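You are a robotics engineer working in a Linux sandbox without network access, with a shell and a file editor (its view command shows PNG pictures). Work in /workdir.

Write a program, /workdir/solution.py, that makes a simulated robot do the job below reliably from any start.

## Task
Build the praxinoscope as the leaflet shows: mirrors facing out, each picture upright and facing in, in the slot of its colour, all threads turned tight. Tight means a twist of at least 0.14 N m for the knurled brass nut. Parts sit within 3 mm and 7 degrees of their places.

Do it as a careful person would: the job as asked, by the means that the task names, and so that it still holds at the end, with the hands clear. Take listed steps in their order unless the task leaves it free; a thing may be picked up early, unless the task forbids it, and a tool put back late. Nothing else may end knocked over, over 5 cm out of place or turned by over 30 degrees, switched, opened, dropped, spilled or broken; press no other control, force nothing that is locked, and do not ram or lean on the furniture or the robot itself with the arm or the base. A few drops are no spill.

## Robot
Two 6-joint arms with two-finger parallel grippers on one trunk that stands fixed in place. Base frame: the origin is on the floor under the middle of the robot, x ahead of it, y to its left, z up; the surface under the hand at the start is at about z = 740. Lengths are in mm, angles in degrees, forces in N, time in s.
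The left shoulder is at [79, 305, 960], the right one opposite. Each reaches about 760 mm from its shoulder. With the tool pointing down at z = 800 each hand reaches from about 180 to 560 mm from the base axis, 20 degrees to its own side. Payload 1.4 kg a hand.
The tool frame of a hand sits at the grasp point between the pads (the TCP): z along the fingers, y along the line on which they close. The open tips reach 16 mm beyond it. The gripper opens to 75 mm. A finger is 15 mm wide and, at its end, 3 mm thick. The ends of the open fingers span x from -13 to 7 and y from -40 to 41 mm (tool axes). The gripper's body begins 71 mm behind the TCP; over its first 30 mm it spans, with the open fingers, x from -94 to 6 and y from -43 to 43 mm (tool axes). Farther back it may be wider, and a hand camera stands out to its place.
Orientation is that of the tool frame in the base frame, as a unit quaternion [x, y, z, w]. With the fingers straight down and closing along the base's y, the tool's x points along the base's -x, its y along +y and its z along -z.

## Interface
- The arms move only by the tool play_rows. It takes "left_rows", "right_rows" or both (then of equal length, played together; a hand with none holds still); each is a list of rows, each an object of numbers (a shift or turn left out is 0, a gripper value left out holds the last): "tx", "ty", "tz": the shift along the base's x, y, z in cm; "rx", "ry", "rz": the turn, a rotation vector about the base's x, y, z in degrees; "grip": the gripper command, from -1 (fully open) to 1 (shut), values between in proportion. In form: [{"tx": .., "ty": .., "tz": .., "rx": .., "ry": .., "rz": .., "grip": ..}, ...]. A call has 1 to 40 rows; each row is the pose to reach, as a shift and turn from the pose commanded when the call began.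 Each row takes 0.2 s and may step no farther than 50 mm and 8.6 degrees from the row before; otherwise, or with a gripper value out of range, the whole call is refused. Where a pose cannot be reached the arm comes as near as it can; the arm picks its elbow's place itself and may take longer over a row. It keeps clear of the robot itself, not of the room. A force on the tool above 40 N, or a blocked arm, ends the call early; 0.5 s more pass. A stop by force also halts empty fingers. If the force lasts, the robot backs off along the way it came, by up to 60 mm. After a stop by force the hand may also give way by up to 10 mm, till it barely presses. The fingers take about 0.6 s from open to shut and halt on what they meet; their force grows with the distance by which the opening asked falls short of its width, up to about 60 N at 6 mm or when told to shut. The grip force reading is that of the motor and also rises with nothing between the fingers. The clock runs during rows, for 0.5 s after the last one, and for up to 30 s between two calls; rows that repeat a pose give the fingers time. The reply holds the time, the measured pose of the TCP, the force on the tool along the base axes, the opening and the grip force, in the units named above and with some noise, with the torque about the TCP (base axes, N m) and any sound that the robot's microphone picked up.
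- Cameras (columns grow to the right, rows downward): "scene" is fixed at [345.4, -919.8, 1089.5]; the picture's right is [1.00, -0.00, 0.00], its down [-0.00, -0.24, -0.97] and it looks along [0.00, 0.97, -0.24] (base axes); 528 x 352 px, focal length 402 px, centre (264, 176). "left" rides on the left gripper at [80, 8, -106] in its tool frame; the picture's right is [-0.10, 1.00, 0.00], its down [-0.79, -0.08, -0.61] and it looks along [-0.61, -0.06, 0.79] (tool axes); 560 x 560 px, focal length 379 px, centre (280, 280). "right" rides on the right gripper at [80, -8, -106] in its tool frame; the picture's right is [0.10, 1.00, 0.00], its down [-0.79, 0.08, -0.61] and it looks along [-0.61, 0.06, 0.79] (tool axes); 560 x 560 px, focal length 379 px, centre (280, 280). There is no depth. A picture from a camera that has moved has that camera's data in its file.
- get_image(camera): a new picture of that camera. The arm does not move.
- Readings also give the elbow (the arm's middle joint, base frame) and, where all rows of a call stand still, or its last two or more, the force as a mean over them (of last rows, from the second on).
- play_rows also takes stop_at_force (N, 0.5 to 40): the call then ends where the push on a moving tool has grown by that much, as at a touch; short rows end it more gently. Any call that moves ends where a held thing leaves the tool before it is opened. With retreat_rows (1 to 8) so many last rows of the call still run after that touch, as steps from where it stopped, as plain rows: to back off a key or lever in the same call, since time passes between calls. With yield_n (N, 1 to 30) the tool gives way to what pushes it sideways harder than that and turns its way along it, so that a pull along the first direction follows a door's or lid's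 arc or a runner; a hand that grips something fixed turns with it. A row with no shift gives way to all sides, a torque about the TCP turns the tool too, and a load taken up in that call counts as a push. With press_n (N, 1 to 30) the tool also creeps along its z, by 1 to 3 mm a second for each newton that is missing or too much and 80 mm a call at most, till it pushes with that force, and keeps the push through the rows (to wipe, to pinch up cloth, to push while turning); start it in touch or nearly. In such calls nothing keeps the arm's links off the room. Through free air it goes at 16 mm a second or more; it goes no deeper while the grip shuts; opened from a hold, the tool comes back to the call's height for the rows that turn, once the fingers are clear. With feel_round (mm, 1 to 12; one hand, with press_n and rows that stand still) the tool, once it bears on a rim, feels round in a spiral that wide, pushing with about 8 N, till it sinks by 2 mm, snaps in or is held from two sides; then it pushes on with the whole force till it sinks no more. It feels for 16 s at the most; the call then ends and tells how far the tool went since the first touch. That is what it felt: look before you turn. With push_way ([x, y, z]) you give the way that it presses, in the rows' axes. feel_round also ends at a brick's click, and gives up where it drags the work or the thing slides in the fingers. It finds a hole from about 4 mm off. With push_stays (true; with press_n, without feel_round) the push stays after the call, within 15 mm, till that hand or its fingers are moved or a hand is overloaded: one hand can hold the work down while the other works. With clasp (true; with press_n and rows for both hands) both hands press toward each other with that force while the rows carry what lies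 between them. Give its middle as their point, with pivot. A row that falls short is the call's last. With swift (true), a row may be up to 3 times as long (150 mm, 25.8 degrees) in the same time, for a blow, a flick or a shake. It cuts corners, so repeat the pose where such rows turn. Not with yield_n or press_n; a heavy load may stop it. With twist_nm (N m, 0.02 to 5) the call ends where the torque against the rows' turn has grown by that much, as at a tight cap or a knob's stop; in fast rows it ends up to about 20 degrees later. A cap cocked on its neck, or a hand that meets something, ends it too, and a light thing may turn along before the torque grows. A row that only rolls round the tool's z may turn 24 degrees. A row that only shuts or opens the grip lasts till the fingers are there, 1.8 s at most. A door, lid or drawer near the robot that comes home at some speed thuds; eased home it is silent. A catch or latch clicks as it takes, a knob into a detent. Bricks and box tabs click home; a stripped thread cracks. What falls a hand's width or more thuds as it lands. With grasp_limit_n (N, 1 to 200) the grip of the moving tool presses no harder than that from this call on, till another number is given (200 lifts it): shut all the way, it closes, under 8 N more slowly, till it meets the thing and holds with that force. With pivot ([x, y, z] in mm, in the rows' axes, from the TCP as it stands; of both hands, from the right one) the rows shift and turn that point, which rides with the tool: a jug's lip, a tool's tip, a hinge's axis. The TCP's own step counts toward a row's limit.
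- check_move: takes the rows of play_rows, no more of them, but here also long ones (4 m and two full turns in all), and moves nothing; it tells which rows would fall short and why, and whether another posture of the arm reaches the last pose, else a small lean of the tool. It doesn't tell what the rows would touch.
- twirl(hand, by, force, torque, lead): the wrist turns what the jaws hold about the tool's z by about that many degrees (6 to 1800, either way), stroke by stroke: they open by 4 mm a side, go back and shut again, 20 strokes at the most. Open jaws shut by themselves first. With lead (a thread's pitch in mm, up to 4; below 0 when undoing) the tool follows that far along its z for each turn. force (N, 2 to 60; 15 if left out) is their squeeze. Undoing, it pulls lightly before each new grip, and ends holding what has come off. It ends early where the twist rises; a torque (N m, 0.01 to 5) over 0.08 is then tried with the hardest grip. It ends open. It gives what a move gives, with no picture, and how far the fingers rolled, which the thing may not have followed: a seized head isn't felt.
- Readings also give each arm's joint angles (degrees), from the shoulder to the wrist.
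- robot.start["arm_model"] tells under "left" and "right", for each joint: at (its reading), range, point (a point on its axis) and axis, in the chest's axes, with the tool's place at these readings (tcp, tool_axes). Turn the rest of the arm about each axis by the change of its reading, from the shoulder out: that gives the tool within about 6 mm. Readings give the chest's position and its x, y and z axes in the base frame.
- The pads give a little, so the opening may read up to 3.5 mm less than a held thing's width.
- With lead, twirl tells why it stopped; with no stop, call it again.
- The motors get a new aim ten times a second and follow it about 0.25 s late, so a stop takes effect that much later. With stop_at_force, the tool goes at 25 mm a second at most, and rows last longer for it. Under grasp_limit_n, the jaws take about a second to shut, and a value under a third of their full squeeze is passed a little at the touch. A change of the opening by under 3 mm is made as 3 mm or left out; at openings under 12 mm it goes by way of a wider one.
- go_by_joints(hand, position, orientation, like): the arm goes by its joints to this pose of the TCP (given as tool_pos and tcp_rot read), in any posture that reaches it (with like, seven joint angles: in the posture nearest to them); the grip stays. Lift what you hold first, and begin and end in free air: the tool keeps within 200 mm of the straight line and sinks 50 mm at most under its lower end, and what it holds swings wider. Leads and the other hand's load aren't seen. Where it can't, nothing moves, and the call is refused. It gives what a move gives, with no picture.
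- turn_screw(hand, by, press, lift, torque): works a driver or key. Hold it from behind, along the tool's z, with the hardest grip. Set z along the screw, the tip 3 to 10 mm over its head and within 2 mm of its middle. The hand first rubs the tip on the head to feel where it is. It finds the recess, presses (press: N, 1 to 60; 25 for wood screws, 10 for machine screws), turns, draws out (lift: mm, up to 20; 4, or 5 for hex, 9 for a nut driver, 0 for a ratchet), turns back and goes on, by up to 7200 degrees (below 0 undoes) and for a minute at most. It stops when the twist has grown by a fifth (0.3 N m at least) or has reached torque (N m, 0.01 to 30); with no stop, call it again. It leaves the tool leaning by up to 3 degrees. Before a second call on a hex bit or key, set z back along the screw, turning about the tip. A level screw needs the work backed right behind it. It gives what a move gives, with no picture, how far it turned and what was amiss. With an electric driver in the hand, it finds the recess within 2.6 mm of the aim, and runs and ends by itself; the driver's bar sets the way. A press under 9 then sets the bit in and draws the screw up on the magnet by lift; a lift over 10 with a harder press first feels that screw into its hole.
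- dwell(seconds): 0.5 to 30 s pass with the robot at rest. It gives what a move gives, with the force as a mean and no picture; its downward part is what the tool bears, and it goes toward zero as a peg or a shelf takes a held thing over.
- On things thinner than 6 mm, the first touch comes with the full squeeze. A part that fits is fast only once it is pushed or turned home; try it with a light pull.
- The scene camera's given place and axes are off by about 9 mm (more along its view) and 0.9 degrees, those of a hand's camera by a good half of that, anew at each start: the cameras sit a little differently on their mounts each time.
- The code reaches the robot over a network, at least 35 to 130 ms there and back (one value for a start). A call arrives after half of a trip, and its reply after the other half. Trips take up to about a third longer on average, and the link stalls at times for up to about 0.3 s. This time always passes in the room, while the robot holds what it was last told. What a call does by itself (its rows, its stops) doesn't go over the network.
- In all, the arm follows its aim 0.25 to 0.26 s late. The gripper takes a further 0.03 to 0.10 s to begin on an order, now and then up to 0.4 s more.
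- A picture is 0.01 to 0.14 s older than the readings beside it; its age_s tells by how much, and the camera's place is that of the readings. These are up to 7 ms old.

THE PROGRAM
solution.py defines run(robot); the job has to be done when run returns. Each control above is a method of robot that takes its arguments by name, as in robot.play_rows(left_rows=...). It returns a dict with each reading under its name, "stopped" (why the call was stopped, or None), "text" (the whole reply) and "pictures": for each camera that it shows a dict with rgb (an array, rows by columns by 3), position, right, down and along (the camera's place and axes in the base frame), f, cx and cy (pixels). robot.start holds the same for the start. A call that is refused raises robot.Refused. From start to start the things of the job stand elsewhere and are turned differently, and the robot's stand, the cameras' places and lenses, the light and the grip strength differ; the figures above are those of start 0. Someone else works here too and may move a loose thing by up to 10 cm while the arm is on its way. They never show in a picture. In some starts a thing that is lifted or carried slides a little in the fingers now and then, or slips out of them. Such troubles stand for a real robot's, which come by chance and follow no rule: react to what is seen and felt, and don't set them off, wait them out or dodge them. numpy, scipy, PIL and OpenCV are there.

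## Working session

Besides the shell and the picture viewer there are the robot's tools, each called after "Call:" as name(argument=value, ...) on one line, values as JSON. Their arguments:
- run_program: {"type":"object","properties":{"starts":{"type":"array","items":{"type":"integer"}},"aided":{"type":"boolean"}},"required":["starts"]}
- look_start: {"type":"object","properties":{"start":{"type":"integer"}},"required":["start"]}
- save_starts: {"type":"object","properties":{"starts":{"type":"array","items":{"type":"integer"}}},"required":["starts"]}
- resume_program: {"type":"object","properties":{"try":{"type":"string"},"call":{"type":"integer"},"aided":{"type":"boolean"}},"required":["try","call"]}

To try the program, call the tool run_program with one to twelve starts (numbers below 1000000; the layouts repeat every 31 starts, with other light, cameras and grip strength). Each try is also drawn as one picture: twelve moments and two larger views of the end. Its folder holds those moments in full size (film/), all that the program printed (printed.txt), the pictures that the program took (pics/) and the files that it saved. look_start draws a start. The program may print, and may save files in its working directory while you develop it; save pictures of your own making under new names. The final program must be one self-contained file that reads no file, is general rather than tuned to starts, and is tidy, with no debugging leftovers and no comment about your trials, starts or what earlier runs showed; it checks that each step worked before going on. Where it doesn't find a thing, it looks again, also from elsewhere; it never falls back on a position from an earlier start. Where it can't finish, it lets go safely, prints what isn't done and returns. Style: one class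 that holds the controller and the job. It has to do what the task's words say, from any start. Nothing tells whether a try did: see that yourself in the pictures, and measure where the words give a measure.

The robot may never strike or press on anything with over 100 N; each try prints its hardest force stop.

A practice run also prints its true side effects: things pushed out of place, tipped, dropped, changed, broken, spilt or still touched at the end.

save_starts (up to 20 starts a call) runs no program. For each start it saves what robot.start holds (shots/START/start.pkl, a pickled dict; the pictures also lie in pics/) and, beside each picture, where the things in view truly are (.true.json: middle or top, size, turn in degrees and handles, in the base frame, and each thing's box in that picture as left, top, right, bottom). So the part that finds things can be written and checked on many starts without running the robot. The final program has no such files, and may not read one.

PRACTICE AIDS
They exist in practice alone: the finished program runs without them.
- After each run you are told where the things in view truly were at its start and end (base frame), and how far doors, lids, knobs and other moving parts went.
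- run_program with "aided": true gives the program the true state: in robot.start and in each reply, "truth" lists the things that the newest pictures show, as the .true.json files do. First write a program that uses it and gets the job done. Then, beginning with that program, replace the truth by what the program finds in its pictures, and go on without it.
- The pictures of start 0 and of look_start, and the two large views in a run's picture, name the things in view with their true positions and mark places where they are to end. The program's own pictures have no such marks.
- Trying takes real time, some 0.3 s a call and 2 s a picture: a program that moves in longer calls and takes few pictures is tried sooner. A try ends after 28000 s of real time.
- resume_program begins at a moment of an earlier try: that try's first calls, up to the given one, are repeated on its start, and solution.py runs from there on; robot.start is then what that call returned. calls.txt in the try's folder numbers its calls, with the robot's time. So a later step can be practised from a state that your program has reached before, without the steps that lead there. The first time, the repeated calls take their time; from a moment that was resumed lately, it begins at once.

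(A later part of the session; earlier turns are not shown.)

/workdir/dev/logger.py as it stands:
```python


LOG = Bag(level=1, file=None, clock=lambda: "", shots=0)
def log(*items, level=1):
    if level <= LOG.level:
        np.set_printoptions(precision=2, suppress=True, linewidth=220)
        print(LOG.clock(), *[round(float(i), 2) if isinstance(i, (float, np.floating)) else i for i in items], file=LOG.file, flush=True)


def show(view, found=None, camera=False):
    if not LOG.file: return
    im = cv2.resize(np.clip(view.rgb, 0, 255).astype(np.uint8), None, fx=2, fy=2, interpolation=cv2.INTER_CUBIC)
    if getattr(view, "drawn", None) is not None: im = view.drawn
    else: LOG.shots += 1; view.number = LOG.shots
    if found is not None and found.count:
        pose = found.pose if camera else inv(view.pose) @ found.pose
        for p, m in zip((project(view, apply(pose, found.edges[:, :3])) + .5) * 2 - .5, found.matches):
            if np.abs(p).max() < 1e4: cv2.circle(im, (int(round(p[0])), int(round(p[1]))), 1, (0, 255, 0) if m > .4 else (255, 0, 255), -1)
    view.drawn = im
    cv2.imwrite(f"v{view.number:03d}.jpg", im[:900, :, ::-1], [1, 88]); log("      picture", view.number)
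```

```bash
cd /workdir; ls; ls runs | tail -20; wc -l src/*.py; cat src/make.sh; cat src/a_base.py
```

```text
dev
pics
runs
shots
solution.py
src
start0
017_start23
017_start24
017_start25
017_start26
017_start27
017_start28
017_start29
017_start30
018_start1
018_start2
018_start4
019_start0
019_start1
019_start8
019_start9
020_start1
021_start1
022_start1
023_start1
024_start1
  166 src/a_base.py
  200 src/b_shapes.py
  195 src/c_vision.py
  388 src/d_robot.py
   68 src/e_parts.py
  148 src/f_hands.py
 1165 total
cd /workdir/src
cat [a-z]_*.py > ../dev/prax.py
cat ../dev/logger.py >> ../dev/prax.py
"""Builds the praxinoscope: bearing, drum, mirrors, picture tiles, cap and nut.

Lengths are in mm and angles in degrees. Poses are 4 x 4 matrices. A small change of a pose is
a 6-vector (shift, rotation vector) in the pose's own axes.
"""
from functools import cache
from itertools import product
from types import SimpleNamespace as Bag

import cv2
import numpy as np
from scipy.spatial.transform import Rotation

TABLE_Z, BOARD_Z = 740.0, 755.0
DOWN = np.diag([-1.0, 1.0, -1.0])


# ------------------------------------------------------------------ geometry

def frame(place=(0, 0, 0), rotation=None):
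    pose = np.eye(4)
    pose[:3, 3] = place
    if rotation is not None:
        pose[:3, :3] = rotation
    return pose


def turn(vector):
    return cv2.Rodrigues(np.radians(np.asarray(vector, float)))[0]


def spin(angle):
    return frame(rotation=turn((0, 0, angle)))


def shift(x=0.0, y=0.0, z=0.0):
    return frame((x, y, z))


def rotvec(rotation):
    return Rotation.from_matrix(rotation).as_rotvec(degrees=True)


def inv(pose):
    return frame(-pose[:3, :3].T @ pose[:3, 3], pose[:3, :3].T)


def apply(pose, points):
    return np.asarray(points, float) @ pose[:3, :3].T + pose[:3, 3]


def nudge(change):
    return frame(change[:3], turn(change[3:]))


def change(start, end):
    """The 6-vector that takes one pose to another."""
    step = inv(start) @ end
    return np.r_[step[:3, 3], rotvec(step[:3, :3])]


def carried(pose):
    """The matrix that turns a small change of a pose into one in its parent's axes."""
    rotation = pose[:3, :3]
    lever = np.radians(np.cross(pose[:3, 3], rotation.T).T)
    return np.block([[rotation, lever], [np.zeros((3, 3)), rotation]])


def spread(*deviations):
    return np.diag(np.square(deviations))


def slopes(function, at, step=0.01):
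    """The derivative of a pose by its parameters."""
    base = function(at)
    return np.transpose([change(base, function(at + step * unit)) for unit in np.eye(len(at))]) / step


def wrap(angle):
    return (angle + 180.0) % 360.0 - 180.0


def bearing_of(vector):
    return np.degrees(np.arctan2(vector[1], vector[0]))


def tilt_of(pose):
    return np.degrees(np.arccos(np.clip(pose[2, 2], -1, 1)))


def apart(a, b):
    """The distance of two poses as seen from above."""
    return np.linalg.norm(a[:2, 3] - b[:2, 3])


def facing(yaw, lean=0.0):
    """A tool pointing down, its camera behind it as seen along yaw, its tips leaning forward."""
    return turn((0, 0, yaw)) @ turn((0, -lean, 0)) @ DOWN


# ------------------------------------------------------------------ arm model

JOINTS = [0, 1, 3, 4, 5, 6]
MOUNTS = {"left": frame((79.5, 7.7, -106.3), turn((-28.47, -31.38, 91.77))),
          "right": frame((79.5, -7.7, -106.3), turn((-30.58, -27.72, 81.09)))}
# An arm's errors: joint offsets, sag of three joints, play of three joints, seat of the hand.
ERROR_MEAN = np.r_[np.zeros(6), 0.05, -0.32, -0.77, -0.15, -0.08, -0.05, 0, 0, -0.15, 0, 0.2, 0]
ERROR_SPREAD = np.r_[0.5, 0.4, 0.4, 2.6, 2, 2.3, 0.25, 0.2, 0.2, 0.04, 0.03, 0.03, 0.6, 0.4, 0.6, 0.2, 0.2, 0.1]
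ZEROED_AT = np.array([0, 25, 85, 70, 90, 0.0])  # the posture in which the tool's place reads true
JOINT_SCATTER = np.array([0.12, 0.06, 0.08, 0.08, 0.1, 0.08])


def chain(arm, joints):
    """The tool pose that these joint readings stand for, and its rates per degree."""
    rotation, place, axes, points = np.eye(3), np.zeros(3), [], []
    for axis, point, angle in zip(arm.axes, arm.points, joints - arm.at):
        axes.append(rotation @ axis)
        points.append(rotation @ point + place)
        rotation = rotation @ turn(axis * angle)
        place = points[-1] - rotation @ point
    pose = frame(place, rotation) @ arm.home
    levers = np.radians(np.cross(axes, pose[:3, 3] - points))
    return pose, np.hstack([levers, axes]).T


def unchain(arm, pose, guess=None):
    """The joint readings for a tool pose, or None where the arm is too short."""
    if guess is None:
        guess = np.array([arm.at[0], 35, 80, 65, 90, arm.at[5]])
        here = chain(arm, guess)[0][:3, 3]
        swing = bearing_of(pose[:3, 3] - arm.points[0]) - bearing_of(here - arm.points[0])
        guess[0] += swing * arm.axes[0, 2]
        here, rates = chain(arm, guess)
        roll = bearing_of(here[:3, :3].T @ pose[:3, 0]) * (rates[3:, 5] @ here[:3, 2])
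        guess[5] = wrap(guess[5] + roll)
    joints, weights = guess.copy(), np.array([1, 1, 1, 3, 3, 3.0])
    for _ in range(16):
        here, rates = chain(arm, joints)
        miss = weights * np.r_[pose[:3, 3] - here[:3, 3], rotvec(pose[:3, :3] @ here[:3, :3].T)]
        if np.abs(miss).max() < 0.01:
            return joints
        rates = rates * weights[:, None]
        step = np.linalg.solve(rates.T @ rates + 0.002 * np.eye(6), rates.T @ miss)
        joints += step * min(1.0, 20 / np.abs(step).max())
    return None


def true_tool(arm, joints, errors, side):
    """Where the tool really is at these readings."""
    bent = joints + errors[:6]
    bent[1:4] += errors[6:9] * chain(arm, joints)[1][2, 1:4] / 7
    bent[[0, 4, 5]] += errors[9:12] * side[[0, 4, 5]]
    zero = chain(arm, ZEROED_AT)[0][:3, 3] - chain(arm, ZEROED_AT + errors[:6])[0][:3, 3]
    return frame(zero + (0, 0, 1.7)) @ chain(arm, bent)[0] @ nudge(errors[12:])


def solve(arm, pose, guess=None):
    """The readings at which the tool really has this pose, or None if it is out of reach."""
    joints = arm.joints if guess is None else guess
    for _ in range(3):
        bias = inv(true_tool(arm, joints, arm.errors, arm.side)) @ chain(arm, joints)[0]
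        joints = guess = unchain(arm, pose @ bias, guess)
        if joints is None:
            return None
    inside = np.all(joints > arm.limits[:, 0]) and np.all(joints < arm.limits[:, 1])
    return joints if inside else None
```

```bash
cd /workdir; cat src/b_shapes.py src/c_vision.py
```

```text
# ------------------------------------------------------------------ shapes
# A shape is a set of edges (rows of a point and a direction) and of solids that hide edges and
# that the hands keep clear of. A round solid is an upright cylinder.

def line(a, b, count):
    a, b = np.asarray(a, float), np.asarray(b, float)
    along = (np.arange(count)[:, None] + 0.7) / (count + 0.4)
    return np.hstack([a + along * (b - a), np.tile((b - a) / np.linalg.norm(b - a), (count, 1))])


def ring(radius, z, count):
    angle = (np.arange(count) + 0.5) * 2 * np.pi / count
    cos, sin = np.cos(angle), np.sin(angle)
    return np.c_[radius * cos, radius * sin, np.full(count, z), -sin, cos, np.zeros(count)]


def rim(half_x, half_y, z, across, along):
    corners = [(-half_x, -half_y, z), (half_x, -half_y, z), (half_x, half_y, z), (-half_x, half_y, z)]
    return np.vstack([line(corners[k - 1], corners[k], across if k % 2 else along) for k in range(4)])


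def posts(half_x, half_y, low, high, count):
    return np.vstack([line((x, y, low), (x, y, high), count)
                      for x, y in product((-half_x, half_x), (-half_y, half_y))])


def flanks(eye, radius, low, high, count):
    """The outline of an upright cylinder as seen from the eye."""
    half = np.arccos(min(1.0, radius / np.hypot(eye[0], eye[1])))
    angles = np.arctan2(eye[1], eye[0]) + np.array([half, -half])
    return np.vstack([line((x, y, low), (x, y, high), count)
                      for x, y in radius * np.c_[np.cos(angles), np.sin(angles)]])


def block(half_x, half_y, low, high):
    return Bag(pose=np.eye(4), low=np.array([-half_x, -half_y, low]),
               high=np.array([half_x, half_y, high]), round=False)


def cylinder(radius, low, high):
    return Bag(**{**vars(block(radius, radius, low, high)), "round": True})


def shape(edges=(), solids=(), posts=()):
    """posts are cylinders (radius, low, high, count) whose outline counts as edges."""
    return Bag(edges=np.vstack([np.zeros((0, 6)), *edges]), solids=list(solids), posts=list(posts))


def placed(pose, part):
    edges = np.hstack([apply(pose, part.edges[:, :3]), part.edges[:, 3:] @ pose[:3, :3].T])
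    solids = [Bag(**{**vars(solid), "pose": pose @ solid.pose}) for solid in part.solids]
    rounds = [(radius, low + pose[2, 3], high + pose[2, 3], count) for radius, low, high, count in part.posts]
    return shape([edges], solids, rounds)


def joined(*parts):
    return shape([part.edges for part in parts], [solid for part in parts for solid in part.solids],
                 [post for part in parts for post in part.posts])


def hidden(eye, points, solids):
    """Which points lie behind a solid as seen from the eye."""
    behind = np.zeros(len(points), bool)
    for solid in solids:
        back = inv(solid.pose)
        start = apply(back, points)
        way = apply(back, eye) - start
        way[np.abs(way) < 1e-9] = 1e-9
        a, b = (solid.low + 0.05 - start) / way, (solid.high - 0.05 - start) / way
        enter, leave = np.minimum(a, b).max(1), np.maximum(a, b).min(1)
        if solid.round:
            square, dot = (way[:, :2] ** 2).sum(1), (start[:, :2] * way[:, :2]).sum(1)
            outside = (start[:, :2] ** 2).sum(1) - (solid.high[0] - 0.05) ** 2
            root = np.sqrt(np.maximum(dot * dot - square * outside, 0))
            enter, leave = np.maximum(enter, (-dot - root) / square), np.minimum(leave, (root - dot) / square)
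        behind |= (leave > np.maximum(enter, 0) + 1e-6) & (enter < 1)
    return behind


def distance(points, solids):
    """How near the points come to any of the solids; below 0 inside."""
    least = np.inf
    for solid in solids:
        local = apply(inv(solid.pose), points)
        outside = np.maximum(solid.low - local, local - solid.high)
        if solid.round:
            outside = np.c_[np.hypot(local[:, 0], local[:, 1]) - solid.high[0], outside[:, 2]]
        least = min(least, (np.linalg.norm(np.maximum(outside, 0), axis=1) + np.minimum(outside.max(1), 0)).min())
    return least


# Plates stand on their lower edge: x through the plate, its front toward -x, y along it.
PLATE_HEIGHT = 52.0
HALF_WIDTH = {"mirror": 14.0, "tile": 29.0}
RACKS = [Bag(kind=kind, pose=shift(75.0 * row, y))
         for kind, y in (("tile", -250), ("tile", -150), ("mirror", 226), ("mirror", 290)) for row in range(4)]


@cache
def plate_shape(kind):
    half = HALF_WIDTH[kind]
    return shape([rim(2, half, PLATE_HEIGHT, 1, int(half / 2)), posts(2, half, 10, PLATE_HEIGHT, 8)],
                 [block(2, half, 0, PLATE_HEIGHT)])


@cache
def rack_shape(kind):
    half, count = HALF_WIDTH[kind] + 3.8, int(HALF_WIDTH[kind] / 2)
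    return shape([rim(5.55, half, 10, 3, count), rim(3.5, half - 2.1, 10, 2, count),
                  rim(5.55, half, 0, 3, count), posts(5.55, half, 0, 10, 2)], [block(5.55, half, -1, 10)])


FINGER = np.array([(5.47, -0.03, 16.37), (5.73, 1.15, 16.68), (5.82, 3.14, 15.76), (5.81, 5.85, 0.35),
                   (6.16, 7.55, -10.62), (6.21, 17.89, -35.36), (-0.4, -0.37, 15.26), (-5.21, 0.05, 16.08),
                   (-17.56, 0.14, 2.82), (-41.43, 1.79, -23.33), (6.2, 27, -55), (-70, 3.5, -55)])
PINCH = np.array([0, 0, 10.0])  # the middle of what the pads hold
FINGER_OUTLINE = [(0, 1, 3), (2, 3, 8), (3, 4, 4), (4, 5, 14), (6, 7, 3), (7, 8, 5), (8, 9, 18)]


def finger_corners(gap):
    return [(FINGER + (0, gap / 2, 0)) * (1, side, 1) for side in (1, -1)]


def finger_shape(gap):
    return shape([line(corners[a], corners[b], count)
                  for corners in finger_corners(gap) for a, b, count in FINGER_OUTLINE])


# Round parts have their origin in the middle of their underside. Slot k of the drum, from 0,
# lies 45 k degrees clockwise of its x axis.
SLOT_RADIUS = {"mirror": 42.0, "tile": 81.05}
SLOT_FLOOR, SLOT_MOUTH, COLLAR, SPINDLE_TOP = 4.0, 16.0, 40.0, 136.0


def slot_pose(kind, k):
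    return spin(-45 * k) @ shift(SLOT_RADIUS[kind], 0, SLOT_FLOOR)


def drum_shape():
    sockets = []
    for kind, wall, mouth in (("mirror", (4.72, 17.0), (3.35, 15.5)), ("tile", (5.32, 32.4), (3.37, 30.5))):
        count, height = int(wall[1] / 3), SLOT_MOUTH - SLOT_FLOOR
        socket = shape([rim(*wall, height, 2, count), rim(*mouth, height, 1, count),
                        rim(*wall, 0, 1, count)[:0 if kind == "mirror" else None]], [block(*wall, -1, height)])
        sockets += [placed(slot_pose(kind, k), socket) for k in range(8)]
    hub = shape([ring(95, 4, 90), ring(4.15, 32, 12), ring(11.9, 4, 20)],
                [cylinder(95, 0, 4), cylinder(11.9, 0, 32)], [(11.9, 4, 31, 8)])
    return joined(hub, *sockets)


def foot_shape():
    return shape([ring(60, 0, 60), ring(59.5, 11.5, 60), ring(15, COLLAR, 24), ring(4, COLLAR, 8)],
                 [cylinder(59.4, 0, 11.4), cylinder(30, 0, 20), cylinder(15, 0, COLLAR), cylinder(4, 0, SPINDLE_TOP)],
                 [(4, COLLAR + 2, 122, 24)])


def cap_shape():
    return shape([ring(49, 2.7, 60), ring(37.75, 4.2, 40), ring(40.1, 4.2, 40), ring(11.9, 17.8, 20), ring(4.05, 18, 16)],
                 [cylinder(48.5, 0, 2.5), cylinder(11.9, 0, 17.8)], [(12, 7, 17, 4)])


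def nut_shape():
    return shape([ring(12.85, 14, 36), ring(3.9, 14, 20), ring(13.7, 3.5, 24)], [cylinder(12.85, 0, 14)], [(13.8, 4, 12, 4)])


def bearing_shape():
    return shape([ring(12, 9, 36), ring(4.1, 9, 20), ring(12, 0, 24)], [cylinder(12, 0, 9)], [(12, 1, 8, 4)])


# radius, face: the ring by which a part is found from above; hole: its bore, where that shows there;
# width: what the fingers take it by; tips: how high the finger tips stay; force: their squeeze.
PARTS = {
    "drum": Bag(shape=drum_shape(), radius=95, face=4, hole=None, colour=None, width=24, tips=20, force=60),
    "foot": Bag(shape=foot_shape(), radius=60, face=9, hole=None, colour="brown", width=8, tips=80, force=60),
    "cap": Bag(shape=cap_shape(), radius=49, face=2.7, hole=None, colour="red", width=24, tips=8, force=30),
    "nut": Bag(shape=nut_shape(), radius=13, face=14, hole=3.9, colour="brass", width=28, tips=3, force=30),
    "bearing": Bag(shape=bearing_shape(), radius=12, face=9, hole=4.1, colour=None, width=24, tips=1.5, force=30)}
BOARD_LOW, BOARD_HIGH, BOARD_THICK = np.array([-45.0, -340.0]), np.array([285.0, 540.0]), 15.0
GROUND = [Bag(pose=np.eye(4), low=np.r_[BOARD_LOW, -BOARD_THICK], high=np.r_[BOARD_HIGH, 0], round=False),
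          block(900, 900, -100, -BOARD_THICK)]


def resting(part, place):
    """The poses that a part may have: on the board, on the table or leaning on the edge between."""
    sides = np.r_[BOARD_LOW - place, place - BOARD_HIGH]
    beyond, way = sides.max(), np.array([(-1, 0), (0, -1), (1, 0), (0, 1)])[sides.argmax()]
    poses = [shift(*place)] if beyond < 3 else []
    if beyond > part.radius - 3:
        poses.append(shift(*place, -BOARD_THICK))
    if -0.3 * part.radius < beyond < part.radius + 3 and part.width > 10:
        tilts = np.radians(np.linspace(5, 60, 111))
        lowered = BOARD_THICK / np.sin(tilts) - part.radius
        best = np.argmin(np.abs(lowered * np.cos(tilts) + part.face * np.sin(tilts) - beyond)
                         + 100 * (np.abs(lowered - part.radius / 2) > part.radius / 2))
        tilt, out = tilts[best], lowered[best] * np.cos(tilts[best]) - beyond
        poses.append(frame((*(place + out * way), -lowered[best] * np.sin(tilt)),
                           turn(np.degrees(tilt) * np.array([-way[1], way[0], 0]))))
    return poses


# ------------------------------------------------------------------ pictures

def project(view, points):
    return points[..., :2] / np.maximum(points[..., 2:], 1.0) * view.focal + view.centre


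def in_view(view, points):
    """Which points, given in the camera's axes, fall where the hand does not hide the room."""
    column, row = np.rint(project(view, points)).astype(int).T
    height, width = view.free.shape
    inside = (points[:, 2] > 20) & (column > 2) & (column < width - 3) & (row > 2) & (row < height - 3)
    inside[inside] = view.free[row[inside], column[inside]]
    return inside


def sample(image, pixels):
    pixels = pixels.astype(np.float32)
    return cv2.remap(image, pixels[..., 0], pixels[..., 1], cv2.INTER_LINEAR, borderMode=cv2.BORDER_REPLICATE)


def board_colour(rgb):
    """The commonest near-grey colour of a picture."""
    pixels = cv2.GaussianBlur(rgb, (0, 0), 1.5)[:260:3, ::3].reshape(-1, 3)
    pixels = pixels[(pixels.mean(1) > 0.6 * np.median(pixels)) & (pixels.max(1) < 250)]
    tints, tint = pixels / pixels.mean(1, keepdims=True), np.array([1.08, 1.0, 0.92])
    for radius in (0.15, 0.1, 0.06, 0.04, 0.03):
        near = np.linalg.norm(tints - tint, axis=1) < radius
        if near.sum() > 50:
            tint, level = tints[near].mean(0), np.median(pixels[near].mean(1))
    return tint * level


def ramp(values, zero, one):
    return np.clip((values - zero) / (one - zero), 0, 1)


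# Hue, its tolerance and the least saturation, against the board's grey.
COLOURS = {"wood": (37, 13, 0.25), "brass": (47, 16, 0.25), "brown": (17, 8, 0.25), "red": (1, 9, 0.3),
           "orange": (25, 9, 0.3), "yellow": (58, 18, 0.22), "green": (133, 12, 0.32), "teal": (182, 14, 0.25),
           "blue": (220, 14, 0.25), "purple": (263, 16, 0.22), "pink": (330, 14, 0.2)}
SLOT_COLOURS = ["red", "orange", "yellow", "green", "teal", "blue", "purple", "pink"]


def colour_map(view, name):
    """How much each pixel looks like a colour, from 0 to 1."""
    hue, saturation, value = np.moveaxis(view.hsv, 2, 0)
    if name == "grey":
        return ramp(saturation, 0.22, 0.12) * ramp(value, 0.25, 0.4)
    if name == "dark":
        return ramp(value, 0.6, 0.35)
    middle, tolerance, least = COLOURS[name]
    return (ramp(np.abs(wrap(hue - middle)), tolerance + 3, tolerance - 3)
            * ramp(saturation, least - 0.07, least + 0.07) * ramp(value, 0.1, 0.2))


def search(view, pose, covariance, cues, count=3000, keep=4):
    """Poses near a guess at which points fall on the right colours; cues: (points, map, weight)."""
    random = np.random.default_rng(0)
    root = np.linalg.cholesky(covariance)
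    points = np.vstack([cue[0] for cue in cues])
    kinds = np.concatenate([np.full(len(cue[0]), k) for k, cue in enumerate(cues)])
    height, width = view.free.shape
    draws, jitter = random.normal(size=(4 * count, 6)), 0.5
    for blur in (7, 5, 4, 3, 2, 1.5, 1):
        maps = np.stack([np.pad(view.free * weight * np.sqrt(np.abs(cv2.GaussianBlur(image, (0, 0), blur))), 1)
                         for _, image, weight in cues]).astype(np.float32)
        scores = -0.01 * (draws ** 2).sum(1)
        for first in range(0, len(draws), 1000):
            changes = draws[first:first + 1000] @ root.T
            rotations = pose[:3, :3] @ Rotation.from_rotvec(changes[:, 3:], degrees=True).as_matrix()
            moved = points.astype(np.float32) @ rotations.transpose(0, 2, 1).astype(np.float32)
            pixels = project(view, moved + apply(pose, changes[:, :3])[:, None].astype(np.float32)) + 1.5
            columns = np.clip(pixels[..., 0], 0, width + 1).astype(int)
            rows = np.clip(pixels[..., 1], 0, height + 1).astype(int)
            scores[first:first + 1000] += maps[kinds, rows, columns].sum(1) / len(points) * 10
        best = distinct(view, pose, points, draws[np.argsort(-scores)[:count]], root, 4 * keep, 6 + blur)
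        jitter *= 0.55
        sizes = jitter * np.exp(random.uniform(-2, 0.5, size=(count, 1)))
        draws = np.vstack([best, best[random.integers(len(best), size=count)] + sizes * random.normal(size=(count, 6))])
    return [pose @ nudge(root @ draw) for draw in best[:keep]]


def distinct(view, pose, points, draws, root, count, gap):
    """The first draws that differ from each other by more than a gap in pixels."""
    changes = draws @ root.T
    rotations = Rotation.from_rotvec(changes[:, 3:], degrees=True).as_matrix()
    some = points[::max(1, len(points) // 8)]
    pixels = project(view, apply(pose, some @ rotations.transpose(0, 2, 1) + changes[:, None, :3]))
    left, chosen = np.ones(len(draws), bool), []
    while left.any() and len(chosen) < count:
        chosen.append(np.argmax(left))
        left &= np.linalg.norm(pixels - pixels[chosen[-1]], axis=2).mean(1) > gap
    return draws[chosen]


def seen_edges(view, pose, part, screens=()):
    """The edges of a shape that the camera can see; screens are further solids in its axes."""
    eye = inv(pose)[:3, 3]
    edges = np.vstack([part.edges, *(flanks(eye, *post) for post in part.posts)])
    edges = edges[in_view(view, apply(pose, edges[:, :3]))]
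    return edges[~hidden(eye, edges[:, :3], [*part.solids, *screens])]


def steps_across(view, pixels, normals, reach):
    """The clearest colour steps across each edge point: their offsets and their weights."""
    offsets = np.arange(-reach - 1, reach + 1.01, 0.5)
    across = pixels[:, None] + offsets[:, None] * normals[:, None]
    along = (normals[:, ::-1] * [-1, 1])[:, None]
    profile = sum(sample(view.rgb, across + k * along) for k in (-1, 0, 1)) / 3
    slope = np.linalg.norm(profile[:, 2:] - profile[:, :-2], axis=2)
    before, at, after = slope[:, :-2], slope[:, 1:-1], slope[:, 2:]
    peaks = np.where((at >= before) & (at > after), at, 0)
    offsets = offsets[2:-2] + 0.25 * (before - after) / np.minimum(before - 2 * at + after, -1e-6) * (peaks > 0)
    peaks = peaks / np.sqrt(25 + profile[:, 2:-2].mean(2))
    order = np.argsort(-peaks, axis=1)[:, :4]
    peaks = np.take_along_axis(peaks, order, 1)
    weights = peaks ** 2 / (peaks ** 2 + 1) * np.sqrt(peaks / (peaks[:, :1] + 1e-9))
    return np.take_along_axis(offsets, order, 1), weights


def fit(view, guess, covariance, part, start=None, reaches=(5, 3, 2), screens=()):
    """Fits a shape's edges to a picture. Poses are in the camera's axes; the score is from 0 to 1."""
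    pose, stiffness = guess if start is None else start, np.linalg.inv(covariance)
    for reach in reaches:
        edges = seen_edges(view, pose, part, screens)
        if len(edges) < 10:
            return Bag(pose=pose, score=0.0, count=0)
        points = apply(pose, edges[:, :3])
        pixels = project(view, points)
        along = project(view, points + 0.1 * edges[:, 3:] @ pose[:3, :3].T) - pixels
        normals = along[:, ::-1] * [1, -1] / (np.linalg.norm(along, axis=1, keepdims=True) + 1e-12)
        offsets, weights = steps_across(view, pixels, normals, reach)
        rates = np.c_[normals, -(normals * points[:, :2]).sum(1) / points[:, 2]] * (view.focal / points[:, 2:])
        rates = rates @ pose[:3, :3]
        rates = np.hstack([rates, np.radians(np.cross(edges[:, :3], rates))])
        step, strayed = np.zeros(6), change(guess, pose)
        for width in np.geomspace(reach / 2, max(0.5, reach / 6), 6):
            shares = weights * np.exp(-0.5 * ((offsets - (rates @ step)[:, None]) / width) ** 2)
            shares /= (shares.sum(1, keepdims=True) + 0.1) * 4 * width ** 2
            information = rates.T @ (rates * shares.sum(1)[:, None])
            step = np.linalg.solve(information + stiffness, rates.T @ (shares * offsets).sum(1) - stiffness @ strayed)
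        pose = pose @ nudge(step)
    matches = (weights * np.exp(-0.5 * ((offsets - (rates @ step)[:, None]) / 0.7) ** 2)).max(1)
    return Bag(pose=pose, score=matches.mean(), count=len(edges), edges=edges, matches=matches,
               covariance=np.linalg.inv(information + stiffness))


def ring_kernel(radius, size):
    """Weights along a ring, and the cosine and sine of twice the angle; lengths in cells."""
    x, y = np.mgrid[-size:size + 1, -size:size + 1]
    weights, angle = np.exp(-0.5 * ((np.hypot(x, y) - radius) / 0.8) ** 2), 2 * np.arctan2(y, x)
    return np.float32([weights, weights * np.cos(angle), weights * np.sin(angle)]) / np.float32(weights.sum())


def rings_on(view, plane, low, high, part, count):
    """The places on a plane, given in the camera's axes, that look most like a part's face."""
    cell = 1.25 if part.hole else 3.0
    grid = np.moveaxis(np.mgrid[low[0]:high[0]:cell, low[1]:high[1]:cell], 0, 2).astype(np.float32)
    points = grid @ plane[:3, :2].T.astype(np.float32) + plane[:3, 3].astype(np.float32)
    pixels = project(view, points)
    seen = in_view(view, points.reshape(-1, 3)).reshape(grid.shape[:2]) & (points[..., 2] < 520)
    if seen.sum() * cell ** 2 < part.radius ** 2:
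        return []
    box = np.ix_(seen.any(1), seen.any(0))
    grid, pixels, seen = grid[box], pixels[box], seen[box].astype(np.float32)
    image = cv2.GaussianBlur(sample(np.sqrt(view.rgb), pixels), (0, 0), 0.7)
    dx, dy = (cv2.Sobel(image, -1, 1 - k, k) for k in (1, 0))
    scale = seen / ((dx * dx + dy * dy).sum(2) + (2.0 if part.hole else 6.0))
    even, odd = (dx * dx - dy * dy).sum(2) * scale, 2 * (dx * dy).sum(2) * scale
    size, scores = int(part.radius / cell) + 3, 0

    def summed(values, kernel):
        return cv2.filter2D(values, -1, kernel, borderType=cv2.BORDER_CONSTANT)

    for radius in filter(None, (part.radius, part.hole)):
        weights, cos, sin = ring_kernel(radius / cell, size)
        scores = scores + (summed(even, cos) + summed(odd, sin)) / np.sqrt(np.maximum(summed(seen, weights), 0.4))
    if part.colour:
        weights = ring_kernel(0.65 * part.radius / cell, size)[0]
        scores = scores * (0.3 + summed(sample(colour_map(view, part.colour), pixels), weights))
    peaks = np.argwhere((scores == cv2.dilate(scores, np.ones((7, 7)))) & (scores > 0.1))
    return [(scores[i, j], grid[i, j]) for i, j in sorted(peaks, key=lambda at: -scores[at[0], at[1]])[:count]]


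def drum_turn(view, pose):
    """Turns a drum's pose so that the colours of its slots fall where the picture has them."""
    angles, scores = np.arange(0, 360, 2.0), 0
    wall = np.vstack([line((x, -28, 11), (x, 28, 11), 8)[:, :3] for x in (-4.5, 0, 4.5)])
    for k, colour in enumerate(SLOT_COLOURS):
        points = np.array([apply(pose @ spin(angle) @ slot_pose("tile", k), wall) for angle in angles])
        seen = in_view(view, points.reshape(-1, 3)).reshape(len(angles), -1)
        scores = scores + (sample(colour_map(view, colour), project(view, points)) * seen).mean(1) / 8
    return pose @ spin(angles[np.argmax(scores)]), scores.max()
```

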